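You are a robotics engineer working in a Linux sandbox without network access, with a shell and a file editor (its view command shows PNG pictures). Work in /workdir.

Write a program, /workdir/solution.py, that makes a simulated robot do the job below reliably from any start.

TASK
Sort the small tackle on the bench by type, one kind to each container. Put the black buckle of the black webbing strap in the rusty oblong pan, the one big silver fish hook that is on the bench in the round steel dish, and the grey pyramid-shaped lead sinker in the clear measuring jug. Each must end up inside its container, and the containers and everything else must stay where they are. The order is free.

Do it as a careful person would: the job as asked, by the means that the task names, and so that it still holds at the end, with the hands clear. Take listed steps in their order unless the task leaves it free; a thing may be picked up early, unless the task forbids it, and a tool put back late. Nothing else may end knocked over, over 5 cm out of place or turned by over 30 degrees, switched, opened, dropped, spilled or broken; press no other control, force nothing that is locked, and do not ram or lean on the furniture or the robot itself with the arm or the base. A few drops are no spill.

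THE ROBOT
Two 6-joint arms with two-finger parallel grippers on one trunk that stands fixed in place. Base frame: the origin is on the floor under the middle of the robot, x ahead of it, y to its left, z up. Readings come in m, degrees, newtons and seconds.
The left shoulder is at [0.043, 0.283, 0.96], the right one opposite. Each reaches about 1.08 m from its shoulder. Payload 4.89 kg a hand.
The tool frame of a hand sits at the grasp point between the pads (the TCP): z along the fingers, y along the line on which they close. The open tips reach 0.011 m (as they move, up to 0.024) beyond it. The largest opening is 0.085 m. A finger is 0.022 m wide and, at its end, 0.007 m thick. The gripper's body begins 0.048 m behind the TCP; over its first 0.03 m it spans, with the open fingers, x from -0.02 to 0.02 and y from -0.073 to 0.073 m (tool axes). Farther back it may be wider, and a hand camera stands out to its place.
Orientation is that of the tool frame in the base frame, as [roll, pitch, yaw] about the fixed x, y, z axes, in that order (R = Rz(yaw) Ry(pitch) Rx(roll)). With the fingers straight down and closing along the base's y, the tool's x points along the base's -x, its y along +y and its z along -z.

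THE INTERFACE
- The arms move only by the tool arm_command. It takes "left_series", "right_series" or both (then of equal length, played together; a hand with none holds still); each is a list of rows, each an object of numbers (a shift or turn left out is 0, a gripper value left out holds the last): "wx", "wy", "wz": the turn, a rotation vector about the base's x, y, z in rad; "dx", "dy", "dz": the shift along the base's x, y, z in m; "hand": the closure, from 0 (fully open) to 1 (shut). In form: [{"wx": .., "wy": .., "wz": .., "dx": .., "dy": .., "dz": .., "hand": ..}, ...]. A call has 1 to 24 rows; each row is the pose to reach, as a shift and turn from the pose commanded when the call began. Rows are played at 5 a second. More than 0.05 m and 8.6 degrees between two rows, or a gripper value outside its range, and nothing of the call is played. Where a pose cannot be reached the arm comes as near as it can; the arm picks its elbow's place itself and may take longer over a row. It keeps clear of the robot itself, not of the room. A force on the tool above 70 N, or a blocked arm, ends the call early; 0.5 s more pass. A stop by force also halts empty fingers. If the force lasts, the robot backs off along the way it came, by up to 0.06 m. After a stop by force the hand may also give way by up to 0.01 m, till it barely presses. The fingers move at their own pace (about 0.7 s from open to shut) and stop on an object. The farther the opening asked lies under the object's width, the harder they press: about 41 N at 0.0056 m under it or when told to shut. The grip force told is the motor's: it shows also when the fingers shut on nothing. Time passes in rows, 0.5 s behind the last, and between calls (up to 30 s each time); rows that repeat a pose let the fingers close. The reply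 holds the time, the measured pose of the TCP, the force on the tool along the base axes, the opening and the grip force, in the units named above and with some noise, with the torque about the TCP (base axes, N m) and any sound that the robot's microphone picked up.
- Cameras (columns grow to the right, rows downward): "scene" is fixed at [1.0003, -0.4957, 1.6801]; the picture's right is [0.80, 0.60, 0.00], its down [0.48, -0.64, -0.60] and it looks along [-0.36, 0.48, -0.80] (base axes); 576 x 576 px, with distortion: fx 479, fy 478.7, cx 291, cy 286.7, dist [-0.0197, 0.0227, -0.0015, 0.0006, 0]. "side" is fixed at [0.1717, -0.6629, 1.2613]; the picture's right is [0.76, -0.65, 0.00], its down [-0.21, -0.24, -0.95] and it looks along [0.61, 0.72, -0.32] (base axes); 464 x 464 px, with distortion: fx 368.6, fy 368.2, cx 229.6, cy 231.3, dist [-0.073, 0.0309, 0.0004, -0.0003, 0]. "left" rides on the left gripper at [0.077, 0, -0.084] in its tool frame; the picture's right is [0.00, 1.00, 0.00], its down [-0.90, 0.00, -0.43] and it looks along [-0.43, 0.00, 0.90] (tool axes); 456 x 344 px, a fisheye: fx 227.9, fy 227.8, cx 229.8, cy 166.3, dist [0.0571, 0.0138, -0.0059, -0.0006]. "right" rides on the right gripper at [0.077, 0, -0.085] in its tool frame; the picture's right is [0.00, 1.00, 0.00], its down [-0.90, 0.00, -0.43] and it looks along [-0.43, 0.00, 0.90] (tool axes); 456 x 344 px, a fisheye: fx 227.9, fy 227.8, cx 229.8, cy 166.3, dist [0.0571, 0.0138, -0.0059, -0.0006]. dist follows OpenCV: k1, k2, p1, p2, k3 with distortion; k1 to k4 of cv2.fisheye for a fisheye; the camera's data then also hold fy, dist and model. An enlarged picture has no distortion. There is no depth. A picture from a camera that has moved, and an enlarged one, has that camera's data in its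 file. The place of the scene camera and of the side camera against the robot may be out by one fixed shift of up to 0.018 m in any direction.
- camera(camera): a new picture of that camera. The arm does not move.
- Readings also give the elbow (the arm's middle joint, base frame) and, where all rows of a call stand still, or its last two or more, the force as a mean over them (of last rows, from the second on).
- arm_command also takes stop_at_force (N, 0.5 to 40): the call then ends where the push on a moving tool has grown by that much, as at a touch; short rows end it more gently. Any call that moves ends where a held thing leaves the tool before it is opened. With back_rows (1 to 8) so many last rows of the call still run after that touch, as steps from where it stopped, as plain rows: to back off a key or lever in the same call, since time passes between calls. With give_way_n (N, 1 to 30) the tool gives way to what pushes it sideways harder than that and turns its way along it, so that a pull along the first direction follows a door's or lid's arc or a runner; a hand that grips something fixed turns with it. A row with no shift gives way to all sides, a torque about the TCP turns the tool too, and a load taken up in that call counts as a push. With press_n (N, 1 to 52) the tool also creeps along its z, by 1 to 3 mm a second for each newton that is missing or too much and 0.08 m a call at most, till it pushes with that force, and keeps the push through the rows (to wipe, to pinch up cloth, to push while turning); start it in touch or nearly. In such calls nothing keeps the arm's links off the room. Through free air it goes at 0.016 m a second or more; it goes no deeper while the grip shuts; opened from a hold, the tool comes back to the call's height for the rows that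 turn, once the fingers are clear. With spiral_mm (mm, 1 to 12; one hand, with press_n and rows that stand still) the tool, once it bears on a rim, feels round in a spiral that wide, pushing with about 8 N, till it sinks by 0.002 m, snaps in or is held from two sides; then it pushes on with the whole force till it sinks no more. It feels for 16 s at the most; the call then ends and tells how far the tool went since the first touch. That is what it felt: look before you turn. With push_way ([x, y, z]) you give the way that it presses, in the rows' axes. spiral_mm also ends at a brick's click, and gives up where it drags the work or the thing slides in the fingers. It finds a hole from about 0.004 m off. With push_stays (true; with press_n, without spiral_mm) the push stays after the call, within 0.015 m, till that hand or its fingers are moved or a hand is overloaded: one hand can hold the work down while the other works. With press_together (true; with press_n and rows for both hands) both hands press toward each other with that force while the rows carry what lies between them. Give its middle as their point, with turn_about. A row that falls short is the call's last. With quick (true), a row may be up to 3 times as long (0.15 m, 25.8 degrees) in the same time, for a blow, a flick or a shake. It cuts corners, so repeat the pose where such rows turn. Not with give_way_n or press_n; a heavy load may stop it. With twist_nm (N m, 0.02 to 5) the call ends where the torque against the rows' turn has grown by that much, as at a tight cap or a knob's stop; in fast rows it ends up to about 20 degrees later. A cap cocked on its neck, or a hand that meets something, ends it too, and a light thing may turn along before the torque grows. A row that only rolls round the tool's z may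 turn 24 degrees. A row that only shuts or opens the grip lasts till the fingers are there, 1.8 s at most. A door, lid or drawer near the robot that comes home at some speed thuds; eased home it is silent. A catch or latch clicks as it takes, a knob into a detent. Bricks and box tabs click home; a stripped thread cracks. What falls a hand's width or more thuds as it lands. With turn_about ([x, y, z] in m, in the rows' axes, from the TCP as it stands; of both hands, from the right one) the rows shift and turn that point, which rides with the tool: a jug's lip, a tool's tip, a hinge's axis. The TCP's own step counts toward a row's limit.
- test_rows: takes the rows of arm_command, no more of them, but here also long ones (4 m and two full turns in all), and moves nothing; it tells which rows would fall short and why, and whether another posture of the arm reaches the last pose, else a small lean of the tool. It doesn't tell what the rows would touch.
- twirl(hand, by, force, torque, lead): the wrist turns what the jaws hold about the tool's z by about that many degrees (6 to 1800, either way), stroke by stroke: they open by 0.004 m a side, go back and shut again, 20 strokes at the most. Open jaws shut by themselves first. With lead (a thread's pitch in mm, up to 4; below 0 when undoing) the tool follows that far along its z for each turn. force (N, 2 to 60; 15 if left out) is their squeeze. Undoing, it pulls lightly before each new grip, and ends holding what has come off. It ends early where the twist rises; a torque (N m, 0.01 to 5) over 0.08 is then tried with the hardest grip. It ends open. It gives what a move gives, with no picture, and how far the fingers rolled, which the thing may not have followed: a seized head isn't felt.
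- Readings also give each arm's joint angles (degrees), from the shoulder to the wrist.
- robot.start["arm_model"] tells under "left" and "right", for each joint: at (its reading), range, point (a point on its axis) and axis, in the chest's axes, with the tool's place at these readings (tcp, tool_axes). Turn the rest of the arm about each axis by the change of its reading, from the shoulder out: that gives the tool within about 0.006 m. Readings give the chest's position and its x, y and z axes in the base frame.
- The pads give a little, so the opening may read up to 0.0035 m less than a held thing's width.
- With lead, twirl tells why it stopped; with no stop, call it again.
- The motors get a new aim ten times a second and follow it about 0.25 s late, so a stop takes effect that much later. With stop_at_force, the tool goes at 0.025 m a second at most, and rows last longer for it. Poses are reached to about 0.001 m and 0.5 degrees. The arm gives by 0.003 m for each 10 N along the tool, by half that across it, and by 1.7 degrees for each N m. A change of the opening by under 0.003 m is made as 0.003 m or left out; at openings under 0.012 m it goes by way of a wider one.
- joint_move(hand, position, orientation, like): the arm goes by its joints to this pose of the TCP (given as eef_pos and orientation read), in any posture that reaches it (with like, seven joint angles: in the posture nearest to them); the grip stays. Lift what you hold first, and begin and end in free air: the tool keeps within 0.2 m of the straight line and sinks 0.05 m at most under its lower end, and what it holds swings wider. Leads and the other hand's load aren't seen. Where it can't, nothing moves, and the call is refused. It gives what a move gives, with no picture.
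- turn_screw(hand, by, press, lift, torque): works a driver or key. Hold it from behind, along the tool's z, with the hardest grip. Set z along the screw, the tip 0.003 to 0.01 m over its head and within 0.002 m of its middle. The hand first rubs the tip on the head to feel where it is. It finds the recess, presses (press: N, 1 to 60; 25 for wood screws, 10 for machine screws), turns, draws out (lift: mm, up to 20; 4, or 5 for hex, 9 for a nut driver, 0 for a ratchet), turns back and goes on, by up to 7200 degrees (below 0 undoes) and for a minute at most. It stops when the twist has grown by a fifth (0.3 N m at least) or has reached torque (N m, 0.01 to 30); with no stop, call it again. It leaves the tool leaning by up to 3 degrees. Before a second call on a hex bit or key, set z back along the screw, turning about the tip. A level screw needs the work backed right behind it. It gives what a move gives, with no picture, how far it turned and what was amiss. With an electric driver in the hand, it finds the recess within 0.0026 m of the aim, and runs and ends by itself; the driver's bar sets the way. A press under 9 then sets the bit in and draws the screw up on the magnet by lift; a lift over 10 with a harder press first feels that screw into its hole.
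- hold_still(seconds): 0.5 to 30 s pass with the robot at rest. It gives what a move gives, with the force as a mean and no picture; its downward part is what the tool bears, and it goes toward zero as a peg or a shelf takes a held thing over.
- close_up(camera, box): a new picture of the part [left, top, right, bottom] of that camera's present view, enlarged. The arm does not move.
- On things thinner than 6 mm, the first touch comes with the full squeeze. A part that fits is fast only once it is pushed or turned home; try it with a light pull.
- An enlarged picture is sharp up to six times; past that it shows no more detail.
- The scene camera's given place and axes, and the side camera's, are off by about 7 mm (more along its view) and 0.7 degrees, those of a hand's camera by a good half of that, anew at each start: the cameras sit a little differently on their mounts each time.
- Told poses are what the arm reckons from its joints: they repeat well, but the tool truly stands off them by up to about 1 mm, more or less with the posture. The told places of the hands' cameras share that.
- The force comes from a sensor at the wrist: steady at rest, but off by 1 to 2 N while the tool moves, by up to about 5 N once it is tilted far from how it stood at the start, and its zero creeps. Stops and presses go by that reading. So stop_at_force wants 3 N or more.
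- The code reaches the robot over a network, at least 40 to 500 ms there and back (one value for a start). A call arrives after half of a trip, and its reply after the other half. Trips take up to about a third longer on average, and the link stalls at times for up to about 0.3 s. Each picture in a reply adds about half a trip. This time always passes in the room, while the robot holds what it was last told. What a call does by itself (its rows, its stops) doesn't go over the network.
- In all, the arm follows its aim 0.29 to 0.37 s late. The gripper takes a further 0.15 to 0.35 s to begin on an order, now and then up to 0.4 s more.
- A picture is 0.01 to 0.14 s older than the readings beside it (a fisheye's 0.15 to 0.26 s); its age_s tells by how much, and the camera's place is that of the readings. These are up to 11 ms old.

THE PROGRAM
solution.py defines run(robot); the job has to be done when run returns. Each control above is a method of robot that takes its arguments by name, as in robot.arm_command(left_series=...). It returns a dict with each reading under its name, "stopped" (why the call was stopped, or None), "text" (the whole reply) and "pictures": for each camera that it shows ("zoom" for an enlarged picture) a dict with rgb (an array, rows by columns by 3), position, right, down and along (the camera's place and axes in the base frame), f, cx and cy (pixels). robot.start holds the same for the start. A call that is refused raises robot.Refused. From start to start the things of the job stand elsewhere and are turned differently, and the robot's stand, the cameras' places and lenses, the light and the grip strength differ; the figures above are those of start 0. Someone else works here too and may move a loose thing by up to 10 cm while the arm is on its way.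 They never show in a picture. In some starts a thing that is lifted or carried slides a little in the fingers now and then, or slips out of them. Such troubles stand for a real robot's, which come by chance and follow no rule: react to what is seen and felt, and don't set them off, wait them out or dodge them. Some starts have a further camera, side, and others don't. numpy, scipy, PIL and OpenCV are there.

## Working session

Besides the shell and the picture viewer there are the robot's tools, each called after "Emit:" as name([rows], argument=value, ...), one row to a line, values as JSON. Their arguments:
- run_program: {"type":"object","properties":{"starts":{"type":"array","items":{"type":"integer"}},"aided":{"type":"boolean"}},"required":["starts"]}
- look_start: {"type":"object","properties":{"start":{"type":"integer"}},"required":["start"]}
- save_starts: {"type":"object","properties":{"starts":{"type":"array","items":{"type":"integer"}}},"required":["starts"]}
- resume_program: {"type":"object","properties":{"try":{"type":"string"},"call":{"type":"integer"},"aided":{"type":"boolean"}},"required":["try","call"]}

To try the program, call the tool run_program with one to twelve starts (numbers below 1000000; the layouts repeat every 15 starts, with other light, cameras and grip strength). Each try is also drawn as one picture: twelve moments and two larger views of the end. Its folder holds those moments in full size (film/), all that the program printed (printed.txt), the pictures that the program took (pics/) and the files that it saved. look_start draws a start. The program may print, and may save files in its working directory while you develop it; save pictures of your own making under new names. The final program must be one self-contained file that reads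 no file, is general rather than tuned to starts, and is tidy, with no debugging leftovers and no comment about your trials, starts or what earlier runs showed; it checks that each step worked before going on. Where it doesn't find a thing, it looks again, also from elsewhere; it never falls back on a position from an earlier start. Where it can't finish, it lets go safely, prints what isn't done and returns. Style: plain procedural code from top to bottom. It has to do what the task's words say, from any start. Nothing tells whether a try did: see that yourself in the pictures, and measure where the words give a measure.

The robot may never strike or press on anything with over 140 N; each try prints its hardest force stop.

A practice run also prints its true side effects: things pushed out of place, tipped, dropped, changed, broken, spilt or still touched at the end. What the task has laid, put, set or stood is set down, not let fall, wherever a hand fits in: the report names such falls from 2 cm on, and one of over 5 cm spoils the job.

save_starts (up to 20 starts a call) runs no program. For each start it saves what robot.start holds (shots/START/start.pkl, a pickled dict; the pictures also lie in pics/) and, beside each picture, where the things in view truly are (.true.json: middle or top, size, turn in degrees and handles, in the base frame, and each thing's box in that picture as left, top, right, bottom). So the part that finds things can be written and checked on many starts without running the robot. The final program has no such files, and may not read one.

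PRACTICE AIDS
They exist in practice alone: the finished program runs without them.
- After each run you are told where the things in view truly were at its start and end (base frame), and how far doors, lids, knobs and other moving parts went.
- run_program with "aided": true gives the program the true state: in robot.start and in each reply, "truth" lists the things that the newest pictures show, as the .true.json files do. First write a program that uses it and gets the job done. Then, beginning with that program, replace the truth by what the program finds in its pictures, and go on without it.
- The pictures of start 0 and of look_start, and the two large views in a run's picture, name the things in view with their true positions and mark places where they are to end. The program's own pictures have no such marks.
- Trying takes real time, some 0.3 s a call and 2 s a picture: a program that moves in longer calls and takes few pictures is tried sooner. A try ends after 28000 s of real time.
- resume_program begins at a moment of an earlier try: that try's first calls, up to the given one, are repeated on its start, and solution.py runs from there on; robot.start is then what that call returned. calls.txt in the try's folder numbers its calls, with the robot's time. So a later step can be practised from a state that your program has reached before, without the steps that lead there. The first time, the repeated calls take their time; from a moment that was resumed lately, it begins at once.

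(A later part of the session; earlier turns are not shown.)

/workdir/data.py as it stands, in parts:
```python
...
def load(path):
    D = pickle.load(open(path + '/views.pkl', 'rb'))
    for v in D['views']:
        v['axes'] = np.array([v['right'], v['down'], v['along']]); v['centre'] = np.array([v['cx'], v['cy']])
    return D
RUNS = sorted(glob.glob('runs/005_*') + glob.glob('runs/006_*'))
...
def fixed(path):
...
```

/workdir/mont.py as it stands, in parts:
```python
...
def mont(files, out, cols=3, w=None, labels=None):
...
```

```bash
cd /workdir && ls && cat vision.py
```

```text
aided2.py
base_aided.py
collect.py
collect2.py
data.py
mont.py
pics
runs
shots
solution.py
start0
t_cal.py
t_find.py
t_mos.py
t_shape.py
tmp
vision.py
import cv2
import numpy as np
from scipy.optimize import least_squares, minimize
from scipy.spatial.transform import Rotation


def corrected(view, fix):
    """The view with its camera shifted and turned on its mount by fix."""
    axes = view['axes']
    return dict(view, position=view['position'] + fix[:3] @ axes,
                axes=Rotation.from_rotvec(fix[3:]).as_matrix() @ axes)


def project(view, points):
    local = (points - view['position']) @ view['axes'].T
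    return local[..., :2] / np.maximum(local[..., 2:], 1e-3) * view['f'] + view['centre']


def on_plane(view, pixels, z):
    rays = np.c_[(pixels - view['centre']) / view['f'], np.ones(len(pixels))] @ view['axes']
    return view['position'][:2] + rays[:, :2] * (z - view['position'][2]) / rays[:, 2:]



def calibrate(views, guess):
    """Finds the bench's height and how each hand camera sits, from marks in the wood seen in several views."""
    sift = cv2.SIFT_create(1200, contrastThreshold=0.01)
    marks = []
    for view in views:
        grey = np.log(view['rgb'].mean(2).astype(np.float32) + 10)
        detail = np.clip(128 + 400 * (grey - cv2.GaussianBlur(grey, (0, 0), 12)), 0, 255)
        points, looks = sift.detectAndCompute(detail.astype(np.uint8), None)
        marks.append((np.array([p.pt for p in points]), looks))
    pairs = []
    for i in range(len(views)):
        for j in range(i):
            found = cv2.BFMatcher().knnMatch(marks[i][1], marks[j][1], 2)
            index = np.array([(m.queryIdx, m.trainIdx) for m, n in found if m.distance < 0.8 * n.distance], int).reshape(-1, 2)
            a, b = marks[i][0][index[:, 0]], marks[j][0][index[:, 1]]
            near = np.linalg.norm(on_plane(views[i], a, guess) - on_plane(views[j], b, guess), axis=1) < 0.04
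            if near.sum() >= 10:
                pairs.append((i, j, a[near], b[near]))
    share = np.concatenate([np.full(len(a), min(1, 40 / len(a))) for _, _, a, _ in pairs])
    likely = np.tile([0.003, 0.003, 0.006, 0.005, 0.005, 0.005], 2)

    def gaps(x):
        fixed = [corrected(view, x[:6] if view['hand'] == 'left' else x[6:12]) for view in views]
        return np.concatenate([on_plane(fixed[i], a, x[12]) - on_plane(fixed[j], b, x[12]) for i, j, a, b in pairs])

    x = np.r_[np.zeros(12), guess]
    for spread in (0.012, 0.006, 0.003, 0.002, 0.001, 0.001):
        weight = np.sqrt(share)[:, None] / (1 + (gaps(x) ** 2).sum(1, keepdims=True) / spread ** 2) / 0.001
        x = least_squares(lambda x: np.r_[(gaps(x) * weight).ravel(), x[:12] / likely], x, x_scale=0.01).x
    r = np.linalg.norm(gaps(x), axis=1)
    return {'left': x[:6], 'right': x[6:12]}, x[12], r



def unit(angle):
    return np.array([np.cos(angle), np.sin(angle)])


def arc(radius, start, end, z, middle=(0, 0)):
    return [(*(middle + radius * unit(a)), z) for a in np.radians(np.linspace(start, end, 25))]


def oblong(a, b, corner, z):
    line = []
    for k, (i, j) in enumerate(((1, 1), (-1, 1), (-1, -1), (1, -1))):
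        line += arc(corner, 90 * k, 90 * k + 90, z, (i * (a - corner), j * (b - corner)))[::6]
    return line + line[:1]


def outline(parts, inside):
    """Evenly spread points and tangents along each part's line (mm), every part counting alike."""
    points, tangents = [], []
    for line in parts:
        line = np.array(line, float) / 1000
        run = np.r_[0, np.cumsum(np.linalg.norm(np.diff(line, axis=0), axis=1))]
        cuts = np.array([np.interp(np.linspace(0, run[-1], 49), run, c) for c in line.T]).T
        points.append((cuts[1:] + cuts[:-1]) / 2)
        tangents.append(np.diff(cuts, axis=0))
    return {'points': np.array(points), 'tangents': np.array(tangents), 'inside': np.array(inside, float) / 1000}


def hook_outline(side):
    parts = [[(0, -13.2, 1), (25, -13.2, 1)], [(25, -13.2, 1), (49, -13.2, 1)], arc(13.1, 180, 270, 1), arc(13.1, 90, 180, 1),
             [(0, 13.2, 1), (15, 10.6, 1)], arc(3.3, 0, 360, 1, (52.4, -13.2))]
    return outline([np.array(p) * (1, side, 1) for p in parts], [(x, -13.2 * side, 1) for x in range(0, 48, 4)])


LYING_SINKER = outline([[(-5.5, -10, 19.7), (32, -2.8, 5.4)], [(-5.5, 10, 19.7), (32, 2.8, 5.4)], [(-5.5, -10, 19.7), (-5.5, 10, 19.7)]],
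                       [(x, y * (9 - x / 5.2), 17.6 - 0.38 * x) for x in range(-2, 28, 4) for y in (-0.5, 0, 0.5)])
STANDING_SINKER = outline([[(10 * i, 10 * j, 0), (-10 * j, 10 * i, 0)] for i, j in ((1, 1), (-1, 1), (-1, -1), (1, -1))],
                          [(x, y, 15) for x in (-5, 0, 5) for y in (-5, 0, 5)])
BUCKLE = outline([[(-13, 11.5, 4), (13, 12.2, 4)], [(-13, -11.5, 4), (13, -12.2, 4)], [(-13.2, -10, 4), (-13.2, 10, 4)],
                  [(13, -10, 4), (13, 10, 4)], [(-2.5, -10, 4), (-2.5, 10, 4)], [(3.3, -10, 4), (3.3, 10, 4)]],
                 [(x, y, 4) for x in range(-10, 11, 5) for y in range(-8, 9, 4)])
PAN_RIM, PAN_MOUTH = oblong(114, 59.5, 16, 57), oblong(104, 51.5, 12, 57)
PAN = outline([PAN_RIM[:11], PAN_RIM[10:], PAN_MOUTH[:11], PAN_MOUTH[10:]], oblong(96, 47, 12, 30))
DISH = outline([arc(73.5, 0, 180, 42), arc(73.5, 180, 360, 42), arc(62, 0, 360, 14)], arc(35, 0, 360, 14))
JUG = outline([arc(59, 0, 125, 145) + [(-69, 9, 145), (-71, 0, 145)], arc(59, 0, -125, 145) + [(-69, -9, 145), (-71, 0, 145)],
               arc(48, 0, 360, 2)], arc(35, 0, 360, 2))

KINDS = {
    'hook': dict(outlines=[hook_outline(1), hook_outline(-1)], level=0.001, step=0.0008, turns=range(0, 360, 5), sizes=(0.95, 1.05)),
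    'sinker': dict(outlines=[LYING_SINKER], level=0.015, step=0.0008, turns=range(0, 360, 8), sizes=(0.95, 1.07)),
    'buckle': dict(outlines=[BUCKLE], level=0.004, step=0.0006, turns=range(0, 360, 10), sizes=(1.0,)),
    'pan': dict(outlines=[PAN], level=0.057, step=0.0016, turns=range(0, 180, 3), sizes=(0.96, 1.0, 1.04)),
    'dish': dict(outlines=[DISH], level=0.042, step=0.0014, turns=(0,), sizes=np.arange(0.88, 1.13, 0.03)),
    'jug': dict(outlines=[JUG], level=0.145, step=0.0012, turns=range(0, 360, 20), sizes=(0.95, 1.0, 1.05)),
}


def top_view(view, area, z, step):
    """The view laid on the level z over area (x0, y0, x1, y1), with rows along x and columns along y."""
    x, y = np.meshgrid(np.arange(area[0], area[2], step), np.arange(area[1], area[3], step), indexing='ij')
    pixels = project(view, np.dstack([x, y, np.full_like(x, z)])).astype(np.float32)
    shrink = step * view['f'] / (view['position'][2] - z)
    picture = view['rgb'].astype(np.float32)
    if shrink > 1.2:
        picture = cv2.GaussianBlur(picture, (0, 0), 0.4 * shrink)
    logs = np.log(cv2.remap(picture, pixels, None, cv2.INTER_LINEAR, borderMode=cv2.BORDER_REPLICATE) + 8)
    seen = (pixels > 3).all(2) & (pixels[..., 0] < picture.shape[1] - 4) & (pixels[..., 1] < view['clear'] - 4)
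    tones = np.dstack([logs.mean(2), logs[..., 0] - logs[..., 2]])
    smooth = cv2.GaussianBlur(tones, (0, 0), 0.7) * np.float32([1, 1.5])
    slope = cv2.Sobel(smooth, cv2.CV_32F, 0, 1) + 1j * cv2.Sobel(smooth, cv2.CV_32F, 1, 0)
    field = (slope ** 2).sum(2) / 64
    field = field / (np.abs(field) + 0.04 ** 2) * seen
    edges = np.dstack([field.real, field.imag]).astype(np.float32)
    return {'tones': tones, 'edges': edges, 'seen': seen.astype(np.float32), 'eye': view['position'], 'corner': np.array(area[:2]), 'z': z, 'step': step}


def placed(pose, points):
    """Points of an outline at pose: x, y, z, yaw, size, and relative width and height."""
    x, y, z, yaw, size, width, height = pose
    c, s = unit(yaw)
    return (points * size * (1, width, height)) @ np.array([[c, s, 0], [-s, c, 0], [0, 0, 1]]) + (x, y, z)


def cells(sheet, points):
    rays = points - sheet['eye']
    flat = sheet['eye'][:2] + rays[..., :2] * (sheet['z'] - sheet['eye'][2]) / rays[..., 2:]
    return (flat - sheet['corner']) / sheet['step']


def sample(layer, at):
    return cv2.remap(layer, at[..., ::-1].astype(np.float32), None, cv2.INTER_LINEAR)


def normals(tangents):
    angle = 2 * np.arctan2(tangents[..., 1], tangents[..., 0])
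    return -np.stack([np.cos(angle), np.sin(angle)], -1)


def agreement(sheets, layers, shape, pose):
    """For each part of the outline, how well edges follow it (1 at best), and how much of it is in view."""
    points, ahead = placed(pose, shape['points']), placed(pose, shape['points'] + shape['tangents'])
    total = seen = 0
    for sheet, layer in zip(sheets, layers):
        at = cells(sheet, points)
        total = total + (sample(layer, at) * normals(cells(sheet, ahead) - at)).sum(2)
        seen = seen + sample(sheet['seen'], at)
    return total.sum(1) / (seen.sum(1) + 2), np.minimum(seen, 1).mean(1)


def candidates(views, kind, area, z, count):
    """The best places for the kind's outlines in area, by sliding them over the views' joined edges."""
    spec = KINDS[kind]
    step = spec['step']
    sheets = [top_view(view, area, z + spec['level'], step) for view in views]
    field = sum(s['edges'] for s in sheets) / np.maximum(sum(s['seen'] for s in sheets), 1)[..., None]
    field = (cv2.GaussianBlur(field, (0, 0), 1.6) - 0.7 * cv2.GaussianBlur(field, (0, 0), 7))[::2, ::2]
    best, which, options = np.full(field.shape[:2], -1.0), np.zeros(field.shape[:2], int), []
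    for shape in spec['outlines']:
        level = np.abs(shape['points'][..., 2].mean(1) - spec['level']) < 0.02
        for yaw in np.radians(spec['turns']):
            for size in spec['sizes']:
                pose = (0, 0, 0, yaw, size, 1, 1)
                at = np.rint(placed(pose, shape['points'][level])[..., :2].reshape(-1, 2) / (2 * step)).astype(int)
                half = np.abs(at).max()
                stencil = np.zeros((2 * half + 1, 2 * half + 1, 2), np.float32)
                np.add.at(stencil, tuple((at + half).T), normals(placed(pose, shape['tangents'][level])).reshape(-1, 2) / len(at))
                score = cv2.matchTemplate(cv2.copyMakeBorder(field, *[half] * 4, cv2.BORDER_CONSTANT), stencil, cv2.TM_CCORR)
                which[score > best] = len(options)
                best = np.maximum(best, score)
                options.append((shape, yaw, size))
    found = []
    for _ in range(count):
        i, j = np.unravel_index(best.argmax(), best.shape)
        shape, yaw, size = options[which[i, j]]
        found.append((shape, np.array([area[0] + 2 * step * i, area[1] + 2 * step * j, z, yaw, size, 1, 1]), best[i, j]))
        cv2.circle(best, (int(j), int(i)), 6, -1.0, -1)
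    return found


def refine(views, kind, shape, pose, free):
    """Fits the outline to the edges in the views, varying the entries free of its pose."""
    spec = KINDS[kind]
    step = spec['step']
    radius = np.linalg.norm(shape['points'][..., :2], axis=-1).max()
    half = 1.25 * radius + 0.5 * spec['level'] + 0.015
    area = (pose[0] - half, pose[1] - half, pose[0] + half, pose[1] + half)
    sheets = [top_view(view, area, pose[2] + spec['level'], step) for view in views]
    sheets = [s for s in sheets if s['seen'].any()] or sheets[:1]
    moves = np.diag([step, step, 3 * step, step / radius, step / radius, step / radius, 0.02])[free]

    def cost(x):
        trial = pose + x @ moves
        return ((trial[4:] - 1) ** 2 * (2, 6, 2)).sum() - agreement(sheets, layers, shape, trial)[0].mean()

    x = np.zeros(len(free))
    for blur in (2.5, 1.2):
        layers = [cv2.GaussianBlur(s['edges'], (0, 0), blur) for s in sheets]
        simplex = x + np.r_[np.zeros((1, len(x))), blur * np.eye(len(x))]
        x = minimize(cost, x, method='Nelder-Mead', options={'initial_simplex': simplex, 'xatol': 0.1, 'fatol': 0.002}).x
    pose = pose + x @ moves
    parts, seen = agreement(sheets, layers, shape, pose)
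    inside = placed(pose, shape['inside'])[None]
    tones = [sample(s['tones'], cells(s, inside))[sample(s['seen'], cells(s, inside)) > 0.99] for s in sheets]
    tones = np.concatenate(tones)
    return {'pose': pose, 'shape': shape, 'parts': parts, 'seen': seen, 'tones': np.median(tones, 0) if len(tones) else np.zeros(2)}
```

```bash
cd /workdir && cat aided2.py && cat data.py && cat t_find.py && cat t_cal.py && cat mont.py
```

```text
import numpy as np, pickle
from scipy.spatial.transform import Rotation as Rot

DOWN = np.diag([-1.0, 1.0, -1.0])
S = {}
AXIS = {'left': np.array([0.06, 0.42]), 'right': np.array([0.06, -0.42])}
def rz(a): return Rot.from_euler('z', a, degrees=True).as_matrix()
def note(r):
    if 'left_eef_pos' in r: S['r'] = r
    for t in r.get('truth', []): S.setdefault('T', {})[t['name']] = t
    return r
def pose(h):
    r = S['r']
    return np.array(r[h+'_eef_pos']), Rot.from_euler('xyz', r[h+'_orientation'], degrees=True).as_matrix()
def leaned(h, p, yaw, least=0):
    out = np.array(p[:2]) - AXIS[h]
    far = np.linalg.norm(out); r = np.sqrt(far**2-0.134**2)
    a = np.arctan2(out[1], out[0]) + np.arcsin(0.134/far)*(1 if h == 'left' else -1)
    for lean in np.radians(np.arange(least, 46)):
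        if np.hypot(r-0.242*np.sin(lean)-0.1*np.cos(lean), p[2]+0.242*np.cos(lean)-0.1*np.sin(lean)-0.96) < 0.795: break
    return Rot.from_rotvec(lean*np.array([np.sin(a), -np.cos(a), 0])).as_matrix() @ rz(yaw) @ DOWN

LOG = []
def log(*a):
    LOG.append(' '.join(str(x) for x in a)); open('log.txt', 'w').write('\n'.join(LOG))
def show(h, tag):
    r = S['r']
    log(f"{tag} {h}: t={r['clock']} p={r[h+'_eef_pos']} o={r[h+'_orientation']} F={r[h+'_ft_force']} gap={r[h+'_finger_gap']} gf={r[h+'_gripper_force']} stop={r['stopped']}", [l for l in r['text'].split('\n') if 'sound' in l or 'hear' in l or 'thud' in l])
def move(h, p, yaw, gap=None, least=0, step=0.045, tag='move', **kw):
    p0, R0 = pose(h)
    R = leaned(h, p, yaw, least)
    d = np.array(p) - p0; w = Rot.from_matrix(R @ R0.T).as_rotvec()
    n = max(1, int(np.ceil(max(np.linalg.norm(d)/step, np.degrees(np.linalg.norm(w))/8.3))))
    ts = [(i-0.5)/n for i in range(1, n+1)] + [1.0, 1.0]
    t0 = 0
    while ts:
        rows = []
        for t in ts[:24]:
            row = dict(zip(('dx','dy','dz','wx','wy','wz'), map(float, np.r_[d*(t-t0), w*(t-t0)])))
            if gap is not None: row['hand'] = float(1-gap/0.085)
            rows.append(row)
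        t0 = ts[:24][-1]; ts = ts[24:]
        r = note(S['robot'].arm_command(**{h+'_series': rows}, **kw))
        if r['stopped']: break
    show(h, tag)
    return r['stopped']
def nudge(h, dz, gap=None, tag='nudge'):
    row = {'dz': float(dz)}
    if gap is not None: row['hand'] = float(1-gap/0.085)
    r = note(S['robot'].arm_command(**{h+'_series': [row]}))
    show(h, tag)
    return r
def shot(h, tag, box):
    r = note(S['robot'].close_up(camera=h, box=box))
    z = dict(r['pictures']['zoom']); z['hand'] = h; z['tag'] = tag; z['tool'] = pose(h); z['truth'] = r['truth']; z['gap'] = S['r'][h+'_finger_gap']
    S['views'].append(z)
def tip(gap): return 0.011 + np.sqrt(0.057**2-(gap/2-0.0055)**2) - 0.0434
def wrap(a, p=180): return (a+p/2) % p - p/2
def unit(a): return np.array([np.cos(np.radians(a)), np.sin(np.radians(a))])
WIDE = [125, 0, 335, 200]
NEAR = [160, 60, 300, 200]
def survey():
    z0 = 0.8
    move('right', [0.36, -0.42, 1.2], 0)
    for h, s in (('left', 1), ('right', -1)):
        for yaw, hh in ((-70, 0.17), (0, 0.30), (70, 0.17)):
            move(h, [0.64, 0.30 if s > 0 else 0.05, z0+hh], yaw)
            shot(h, 'cal', [150, 40, 310, 200])
        for x, y in (((0.60, 0.20), (0.60, 0.46), (0.80, 0.44), (0.80, 0.20)) if s > 0 else ((0.58, -0.05), (0.79, -0.08), (0.79, -0.30), (0.58, -0.30))):
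            move(h, [x, y, z0+0.34], 0, least=10 if x > 0.7 else 0)
            shot(h, 'survey', WIDE)
        move(h, [0.36, 0.42*s, 1.2], 0)

def far(h, xy): return np.linalg.norm(np.array(xy[:2])-AXIS[h])
def grasp_of(n):
    t = S['T'][n]; c = np.array(t['centre'])
    if n == 'big fishing hook': return c[:2]-(t['size'][0]/2-0.018)*unit(t['yaw']), t['yaw'], 0.029, 0.050
    if n == 'strap buckle': return c[:2], t['yaw'], 0.025, 0.043
    return c[:2]+(t['size'][1]/2-0.010)*unit(t['yaw']+90), t['yaw']+90, 0.02, 0.042
def box_of(n):
    t = S['T'][n]; c = np.array(t['centre'])
    if n == 'measuring jug': c[:2] -= 0.0145*unit(t['yaw'])
    return c[:2], t['yaw']
def pick(h, n, z0):
    for _ in range(3):
        xy, yaw, w, o = grasp_of(n); yaw = wrap(yaw)
        move(h, [*xy, z0+0.17], yaw, o)
        shot(h, n, NEAR)
        note(S['robot'].camera(camera='scene'))
        log(S['T'][n])
        if np.linalg.norm(grasp_of(n)[0]-xy) < 0.004: break
        log('MOVED', n)
    zb = max(z0, S['T'][n]['foot_top_z'][0]-0.004)
    move(h, [*xy, zb+0.07], yaw)
    shot(h, n+' low', [140, 70, 320, 250])
    move(h, [*xy, zb+tip(o)+0.008], yaw)
    move(h, [*xy, z0+tip(o)-0.008], yaw, step=0.002, stop_at_force=4, tag='touch')
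    nudge(h, tip(w)-tip(o)+(0.001 if 'sinker' in n else 0))
    nudge(h, 0, 0, 'grip')
    st = move(h, pose(h)[0]+[0, 0, 0.03], yaw, step=0.01, tag='lift')
    shot(h, n+' held', [160, 110, 300, 250])
    return yaw if not st and S['r'][h+'_finger_gap'] > 0.005 else None
def run(robot):
    S['robot'] = robot; note(robot.start); S['views'] = []
    T0 = dict(S['T']); z0 = T0['rusty loaf pan']['foot_top_z'][0]
    survey()
    last = None
    for n, b in (('small lead pyramid sinker', 'measuring jug'), ('big fishing hook', 'steel parts dish'), ('strap buckle', 'rusty loaf pan')):
        for attempt in range(5):
            xy = grasp_of(n)[0]; cxy, cyaw = box_of(b)
            if np.linalg.norm(xy-cxy) < 0.04: break
            h = min(AXIS, key=lambda k: max(far(k, xy), far(k, cxy)-0.03)+(1 if far(k, xy) > 0.9 else 0))
            relay = far(h, cxy) > 0.94
            if last and last != h: move(last, [0.36, AXIS[last][1], 1.2], 0)
            last = h
            yaw = pick(h, n, z0)
            if yaw is None:
                log('MISSED', n); move(h, [*xy, z0+0.17], 0, 0.05); shot(h, 'after miss', WIDE); continue
            top = {'measuring jug': 0.19, 'steel parts dish': 0.10, 'rusty loaf pan': 0.30}[b]
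            if relay:
                cxy = np.array([0.62, 0.15]); top = 0.07; cyaw = 0
            else:
                cyaw = wrap(cyaw+90) if b != 'steel parts dish' else yaw
            lost = move(h, [*xy, z0+top], yaw, step=0.03, tag='up')
            if not lost and b == 'rusty loaf pan': robot.camera(camera='side') if 'side' in robot.start['pictures'] else None
            lost = lost or move(h, [*cxy, z0+top], cyaw, step=0.03, tag='carry')
            if not lost and not relay:
                shot(h, b+' carrying', WIDE)
                note(robot.camera(camera='scene'))
                if np.linalg.norm(box_of(b)[0]-cxy) > 0.004:
                    log('MOVED', b); cxy, cyaw = box_of(b); cyaw = wrap(cyaw+90)
                    lost = move(h, [*cxy, z0+top], cyaw, step=0.03, tag='carry')
            if lost or S['r'][h+'_finger_gap'] < 0.005:
                log('LOST', n); p = pose(h)[0]
                move(h, [p[0], p[1], z0+0.25], 0, 0.05); shot(h, 'after loss', WIDE); note(robot.camera(camera='scene')); continue
            if b == 'measuring jug' and not relay:
                move(h, [*cxy, z0+0.105], cyaw, step=0.02, tag='down')
            else:
                move(h, [*cxy, z0+0.06], cyaw, step=0.02, tag='down')
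                move(h, [*cxy, z0+0.015], cyaw, step=0.003, stop_at_force=3, tag='touch')
                nudge(h, 0.001)
            shot(h, b+' inside', WIDE)
            nudge(h, 0, S['r'][h+'_finger_gap']+0.010, 'open')
            move(h, [*cxy, z0+0.25], cyaw, step=0.03)
            shot(h, b+' after', WIDE)
            if not relay: break
    move(last, [0.36, AXIS[last][1], 1.2], 0)
    note(robot.camera(camera='scene'))
    pickle.dump({'views': S['views'], 'T0': T0, 'T': S['T']}, open('views.pkl', 'wb'))
    print([l[:40] for l in LOG if l[:4] in ('LOST', 'MOVE', 'MISS')])
import pickle, glob, numpy as np
def load(path):
    D = pickle.load(open(path + '/views.pkl', 'rb'))
    for v in D['views']:
        v['axes'] = np.array([v['right'], v['down'], v['along']]); v['centre'] = np.array([v['cx'], v['cy']])
    return D
RUNS = sorted(glob.glob('runs/005_*') + glob.glob('runs/006_*'))
from vision import corrected, project
CAL = pickle.load(open('tmp/cal.pkl', 'rb'))
def fixed(path):
    D = load(path); fix, z = CAL[path]
    V = []
    for v in D['views']:
        w = corrected(v, fix[v['hand']])
        p, R = v['tool']
        w['clear'] = min(w['rgb'].shape[0], project(w, p + R @ [0.012, 0, 0.026])[1])
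        V.append(w)
    D['views'] = V; D['z'] = z
    return D
NAMES = {'hook': 'big fishing hook', 'sinker': 'small lead pyramid sinker', 'buckle': 'strap buckle', 'pan': 'rusty loaf pan', 'dish': 'steel parts dish', 'jug': 'measuring jug'}
def u(a): return np.array([np.cos(np.radians(a)), np.sin(np.radians(a))])
def truth(kind, t):
    c = np.array(t['centre'][:2]); yaw = t['yaw']
    if kind == 'hook': k = t['size'][0]/0.075; return c + k*(-0.0211*u(yaw) + 0.0026*u(yaw+90)), yaw
    if kind == 'sinker': k = t['size'][1]/0.05; return c + k*0.0155*u(yaw+90), yaw-90
    if kind == 'jug': return c - 0.0145*u(yaw), yaw
    return c, yaw
from vision import *; from data import *; import time, sys
np.set_printoptions(suppress=True, linewidth=220, precision=2)
FREE = {'hook': [0,1,3,4], 'sinker': [0,1,3,4], 'buckle': [0,1,3], 'pan': [0,1,3,4,5], 'dish': [0,1,4], 'jug': [0,1,3,4]}
for kind in sys.argv[1:]:
  print(kind)
  for p in RUNS:
    D = fixed(p); V = [v for v in D['views'] if v['tag'] in ('survey',)]
    t0 = time.time()
    xy, yaw = truth(kind, D['T0'][NAMES[kind]])
    C = candidates(V, kind, (0.38, -0.48, 1.04, 0.62), D['z'], 8)
    R = [refine(V, kind, s, q, FREE[kind]) for s, q, _ in C]
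    ok = [np.linalg.norm(r['pose'][:2]-xy) < 0.012 for r in R]
    sc = [r['parts'].mean() for r in R]
    good = [i for i in range(len(R)) if ok[i]]; bad = [i for i in range(len(R)) if np.linalg.norm(R[i]['pose'][:2]-xy) > 0.04]
    line = p[9:].ljust(8)
    if good:
        i = max(good, key=lambda i: sc[i]); r = R[i]
        line += f"#{i} c{C[i][2]:.2f} s{sc[i]:.2f} min{r['parts'].min():.2f} e{np.round((r['pose'][:2]-xy)*1000)} a{(np.degrees(r['pose'][3])-yaw+90)%180-90:.0f} k{r['pose'][4]:.2f} t{r['tones']}"
    else: line += 'MISSING'
    if bad:
        i = max(bad, key=lambda i: sc[i]); r = R[i]
        line += f" | s{sc[i]:.2f} min{r['parts'].min():.2f} at{r['pose'][:2]} t{r['tones']}"
    print(line, '%.0fs' % (time.time()-t0))
from vision import *; from data import *; import time
out = {}
np.set_printoptions(suppress=True, linewidth=200)
for p in RUNS:
    D = load(p); z0 = D['T0']['rusty loaf pan']['foot_top_z'][0]
    t = time.time()
    fix, z, r = calibrate([v for v in D['views'] if v['tag'] in ('cal', 'survey')], 0.80)
    out[p] = fix, z
    print(p[5:], *[(np.round(fix[h][:3]*1000, 1), np.round(np.degrees(fix[h][3:]), 2)) for h in fix], 'dz %.1f' % ((z-z0)*1000), len(r), (r < 0.001).sum(), 'med %.2f' % (np.median(r)*1000), '%.1fs' % (time.time()-t))
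pickle.dump(out, open('tmp/cal.pkl', 'wb'))
import sys, numpy as np
from PIL import Image, ImageDraw
def mont(files, out, cols=3, w=None, labels=None):
    ims=[Image.open(f).convert('RGB') if isinstance(f,str) else Image.fromarray(f).convert('RGB') for f in files]
    if w: ims=[i.resize((w,int(i.height*w/i.width)),Image.LANCZOS) for i in ims]
    W=max(i.width for i in ims); H=max(i.height for i in ims)
    rows=(len(ims)+cols-1)//cols
    M=Image.new('RGB',(W*cols,H*rows))
    d=ImageDraw.Draw(M)
    for k,i in enumerate(ims):
        M.paste(i,(k%cols*W,k//cols*H))
        l=labels[k] if labels else (files[k][-28:] if isinstance(files[k],str) else str(k))
        d.text((k%cols*W+3,k//cols*H+3),l,fill=(255,255,0))
    M.save(out)
if __name__=='__main__':
    mont(sys.argv[4:],sys.argv[1],int(sys.argv[2]),int(sys.argv[3]) or None)
```

```bash
cd /workdir && python t_find.py sinker buckle
```

```text
sinker
start0  #0 c0.45 s0.79 min0.73 e[0. 0.] a-0 k1.05 t[ 4.96 -0.06] | s0.55 min0.03 at[0.5 0.6] t[5.04 0.45] 4s
start1  #0 c0.41 s0.82 min0.79 e[-2. -1.] a0 k1.05 t[ 5.03 -0.  ] | s0.57 min0.01 at[1.02 0.53] t[5.54 0.05] 3s
start2  #0 c0.41 s0.79 min0.75 e[-1. -1.] a-0 k1.01 t[ 5.03 -0.1 ] | s0.57 min0.08 at[0.85 0.6 ] t[ 5.18 -0.06] 3s
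start3  #0 c0.41 s0.78 min0.76 e[-1. -2.] a0 k1.12 t[4.92 0.1 ] | s2.30 min-0.37 at[1.02 0.51] t[5.12 0.12] 3s
start10 #0 c0.48 s0.80 min0.75 e[-1. -1.] a-0 k1.03 t[ 5.13 -0.03] | s0.57 min0.08 at[0.8  0.59] t[5.21 0.01] 4s
start11 #0 c0.45 s0.76 min0.73 e[ 1. -0.] a-1 k1.04 t[4.85 0.03] | s0.58 min0.09 at[0.89 0.6 ] t[4.97 0.03] 4s
start12 #0 c0.44 s0.77 min0.74 e[-1.  1.] a-0 k1.11 t[5.07 0.02] | s0.52 min0.15 at[ 0.47 -0.35] t[4.53 0.77] 3s
start13 #0 c0.42 s0.75 min0.73 e[2. 1.] a0 k0.99 t[5.13 0.04] | s0.65 min0.50 at[ 0.58 -0.47] t[3.84 2.28] 4s
start14 #0 c0.49 s0.73 min0.69 e[0. 1.] a-1 k1.03 t[ 5.08 -0.04] | s0.59 min0.19 at[0.88 0.46] t[ 4.66 -0.05] 4s
start18 #0 c0.38 s0.78 min0.77 e[-1. -1.] a0 k1.12 t[ 5.07 -0.  ] | s0.65 min0.48 at[ 0.6  -0.47] t[3.88 1.09] 3s
start4  #0 c0.42 s0.74 min0.68 e[1. 0.] a1 k1.09 t[ 4.95 -0.02] | s0.62 min0.40 at[ 0.96 -0.46] t[4.49 0.18] 3s
start5  #0 c0.48 s0.81 min0.77 e[-1. -1.] a-1 k1.02 t[5.25 0.07] | s0.60 min0.19 at[0.79 0.6 ] t[4.6  0.63] 3s
start6  #0 c0.44 s0.77 min0.76 e[ 1. -1.] a0 k1.00 t[ 5.03 -0.25] | s0.53 min0.04 at[0.48 0.6 ] t[4.92 0.17] 3s
start7  #0 c0.40 s0.80 min0.79 e[0. 0.] a0 k1.11 t[ 5.15 -0.06] | s0.56 min0.28 at[ 0.49 -0.09] t[4.47 0.07] 3s
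start8  #0 c0.45 s0.78 min0.73 e[-1.  1.] a0 k1.06 t[ 4.87 -0.07] | s0.56 min0.29 at[ 0.5  -0.03] t[4.34 0.07] 3s
start9  #0 c0.41 s0.77 min0.75 e[-1. -1.] a0 k1.05 t[ 5.15 -0.04] | s0.56 min-0.06 at[0.99 0.49] t[ 5.4 -0. ] 3s
buckle
start0  #0 c0.49 s0.76 min0.67 e[ 0. -1.] a0 k1.00 t[ 4.2  -0.05] | s0.41 min0.07 at[ 0.53 -0.34] t[4.86 0.59] 4s
start1  #0 c0.45 s0.70 min0.54 e[0. 0.] a-0 k1.00 t[4.31 0.04] | s0.51 min-0.01 at[1.04 0.53] t[5.55 0.05] 4s
start2  #0 c0.50 s0.78 min0.73 e[ 0. -1.] a0 k1.00 t[ 4.48 -0.08] | s0.40 min0.03 at[ 0.44 -0.34] t[4.91 0.38] 3s
start3  #0 c0.49 s0.76 min0.69 e[0. 1.] a0 k1.00 t[4.23 0.15] | s0.52 min-0.02 at[1.02 0.51] t[5.31 0.12] 3s
start10 #0 c0.50 s0.76 min0.64 e[-1. -1.] a-0 k1.00 t[4.18 0.03] | s0.41 min0.05 at[ 0.46 -0.38] t[4.57 0.7 ] 4s
start11 #0 c0.44 s0.66 min0.31 e[-0.  0.] a1 k1.00 t[4.33 0.04] | s0.36 min0.02 at[ 0.46 -0.34] t[4.67 0.52] 3s
start12 #0 c0.53 s0.76 min0.71 e[0. 0.] a0 k1.00 t[4.51 0.13] | s0.56 min0.12 at[0.99 0.47] t[5.37 0.07] 3s
start13 #0 c0.49 s0.76 min0.69 e[1. 0.] a0 k1.00 t[4.63 0.08] | s0.54 min-0.02 at[1.  0.5] t[5.33 0.07] 3s
start14 #0 c0.51 s0.74 min0.65 e[-1.  1.] a-0 k1.00 t[ 4.37 -0.01] | s0.54 min-0.01 at[0.98 0.55] t[ 5.31 -0.01] 3s
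start18 #0 c0.49 s0.76 min0.63 e[-0. -1.] a0 k1.00 t[4.18 0.01] | s0.54 min-0.00 at[1.02 0.51] t[5.37 0.03] 3s
start4  #0 c0.50 s0.71 min0.54 e[ 1. -1.] a-0 k1.00 t[4.18 0.03] | s0.40 min0.03 at[ 0.46 -0.38] t[4.74 0.54] 3s
start5  #0 c0.45 s0.71 min0.62 e[-1.  0.] a-0 k1.00 t[4.39 0.12] | s0.45 min0.07 at[1.01 0.36] t[5.36 0.08] 3s
start6  #0 c0.52 s0.75 min0.58 e[ 0. -0.] a-0 k1.00 t[ 3.85 -0.28] | s0.38 min0.05 at[ 0.42 -0.34] t[4.64 0.34] 4s
start7  #0 c0.50 s0.76 min0.68 e[-1.  0.] a-0 k1.00 t[ 4.38 -0.05] | s0.38 min-0.40 at[ 0.48 -0.02] t[4.49 0.06] 3s
start8  #0 c0.46 s0.69 min0.60 e[ 1. -0.] a0 k1.00 t[ 4.02 -0.05] | s0.39 min0.06 at[ 0.5  -0.36] t[4.75 0.48] 4s
start9  #0 c0.50 s0.74 min0.60 e[ 0. -1.] a1 k1.00 t[4.31 0.02] | s0.53 min-0.00 at[1.01 0.48] t[ 5.4 -0. ] 4s
```

```bash
cd /workdir && python -c "
from data import *
from mont import mont
D=fixed(RUNS[0])
V=D['views']
print([(v['tag'],v['hand']) for v in V])
mont([v['rgb'] for v in V[:24]],'tmp/a.png',6,300,[v['tag'] for v in V[:24]])
"
```

```text
[('cal', 'left'), ('cal', 'left'), ('cal', 'left'), ('survey', 'left'), ('survey', 'left'), ('survey', 'left'), ('survey', 'left'), ('cal', 'right'), ('cal', 'right'), ('cal', 'right'), ('survey', 'right'), ('survey', 'right'), ('survey', 'right'), ('survey', 'right'), ('small lead pyramid sinker', 'right'), ('small lead pyramid sinker low', 'right'), ('small lead pyramid sinker held', 'right'), ('measuring jug carrying', 'right'), ('measuring jug inside', 'right'), ('measuring jug after', 'right'), ('big fishing hook', 'left'), ('big fishing hook low', 'left'), ('big fishing hook held', 'left'), ('steel parts dish carrying', 'left'), ('steel parts dish inside', 'left'), ('steel parts dish after', 'left'), ('strap buckle', 'left'), ('strap buckle low', 'left'),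 ('strap buckle held', 'left'), ('rusty loaf pan carrying', 'left'), ('rusty loaf pan inside', 'left'), ('rusty loaf pan after', 'left')]
```

View /workdir/tmp/a.png

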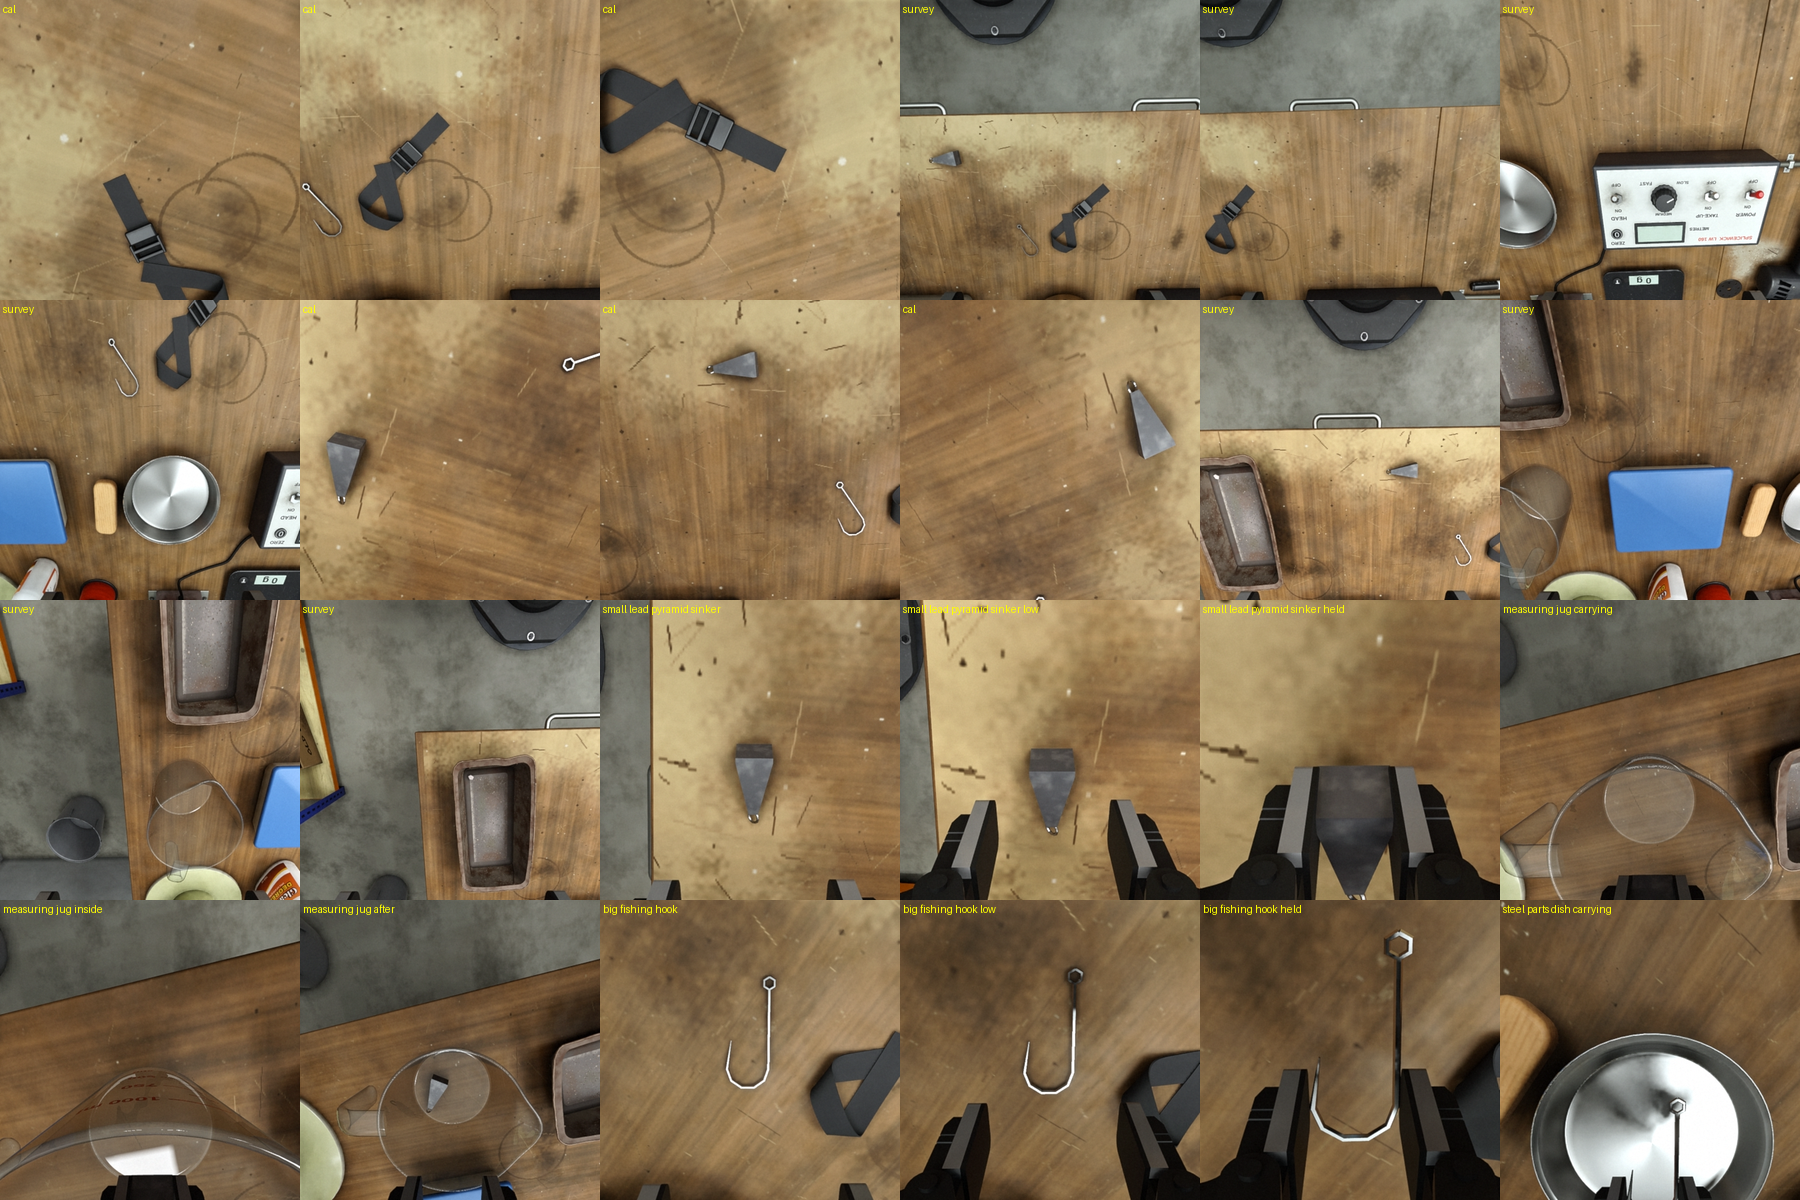

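```bash
cd /workdir && ls runs && python -c "
from data import *
from mont import mont
import glob
ims=[];lab=[]
for p in sorted(glob.glob('runs/005_*')):
    D=fixed(p)
    for v in D['views']:
        if v['tag'].split()[-1] in ('carrying','after','loss','miss') or 'pan inside' in v['tag']:
            ims.append(v['rgb']);lab.append(p[9:]+' '+v['tag'])
mont(ims,'tmp/a.png',7,270,lab)
D=fixed(RUNS[0])
for n,t in D['T0'].items(): print(n,t['centre'],t['size'],t.get('foot_top_z'))
"
python -c "
import pickle
s=pickle.load(open('/workdir/shots/0/start.pkl','rb'))
print(s.keys())
for j in s['arm_model']['left']['joints'] if 'joints' in s['arm_model']['left'] else [s['arm_model']['left']]: print(j)
"
```

```text
002_start0
003_start0
004_start1
004_start2
005_start0
005_start1
005_start2
005_start3
006_start10
006_start11
006_start12
006_start13
006_start14
006_start18
006_start4
006_start5
006_start6
006_start7
006_start8
006_start9
strap buckle [0.652, 0.255, 0.801] [0.027, 0.025, 0.005] [0.799, 0.804]
rusty loaf pan [0.655, -0.231, 0.826] [0.222, 0.108, 0.059] [0.796, 0.855]
big fishing hook [0.713, 0.153, 0.798] [0.071, 0.034, 0.005] [0.795, 0.801]
steel parts dish [0.888, 0.227, 0.819] [0.153, 0.149, 0.045] [0.796, 0.841]
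small lead pyramid sinker [0.569, 0.031, 0.806] [0.021, 0.052, 0.025] [0.792, 0.82]
measuring jug [0.889, -0.248, 0.869] [0.173, 0.12, 0.145] [0.796, 0.941]
dict_keys(['stopped', 'text', 'clock', 'left_eef_pos', 'left_orientation', 'left_ft_force', 'left_moment', 'left_finger_gap', 'left_gripper_force', 'left_joint angles', 'left_elbow', 'right_eef_pos', 'right_orientation', 'right_ft_force', 'right_moment', 'right_finger_gap', 'right_gripper_force', 'right_joint angles', 'right_elbow', 'chest position', 'chest axes', 'pictures', 'arm_model'])
{'at': [6.9, -2.14, 0.0, 82.24, 80.13, 89.99, 6.88], 'range': [[-170.0, 170.0], [-95.0, 112.0], [0.0, 0.0], [2.0, 164.0], [-66.0, 273.0], [-170.0, 170.0], [-175.0, 175.0]], 'point': [[0.06, 0.42, 0.0], [0.0434, 0.283, 0.0], [0.0434, 0.283, 0.0], [0.0434, 0.415, 0.4247], [0.4268, 0.3686, 0.4921], [0.4115, 0.2425, 0.4921], [0.5109, 0.2305, 0.3921]], 'axis': [[0.0, 0.0, -1.0], [0.1201, 0.9928, 0.0], [0.0, 0.0, 0.0], [0.1201, 0.9928, 0.0], [-0.1201, -0.9928, 0.0], [0.9928, -0.1201, 0.0004], [-0.0004, 0.0002, 1.0]], 'slides': [False, False, False, False, False, False, False], 'tcp': [0.5109, 0.2305, 0.2501], 'tool_axes': [[-1.0, 0.0004, -0.0004], [0.0004, 1.0, -0.0002], [0.0004, -0.0002, -1.0]]}Traceback (most recent call last):
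  File "<string>", line 13, in <module>
    for n,t in D['T0'].items(): print(n,t['centre'],t['size'],t.get('foot_top_z'))
                                                    ~^^^^^^^^
KeyError: 'size'
```

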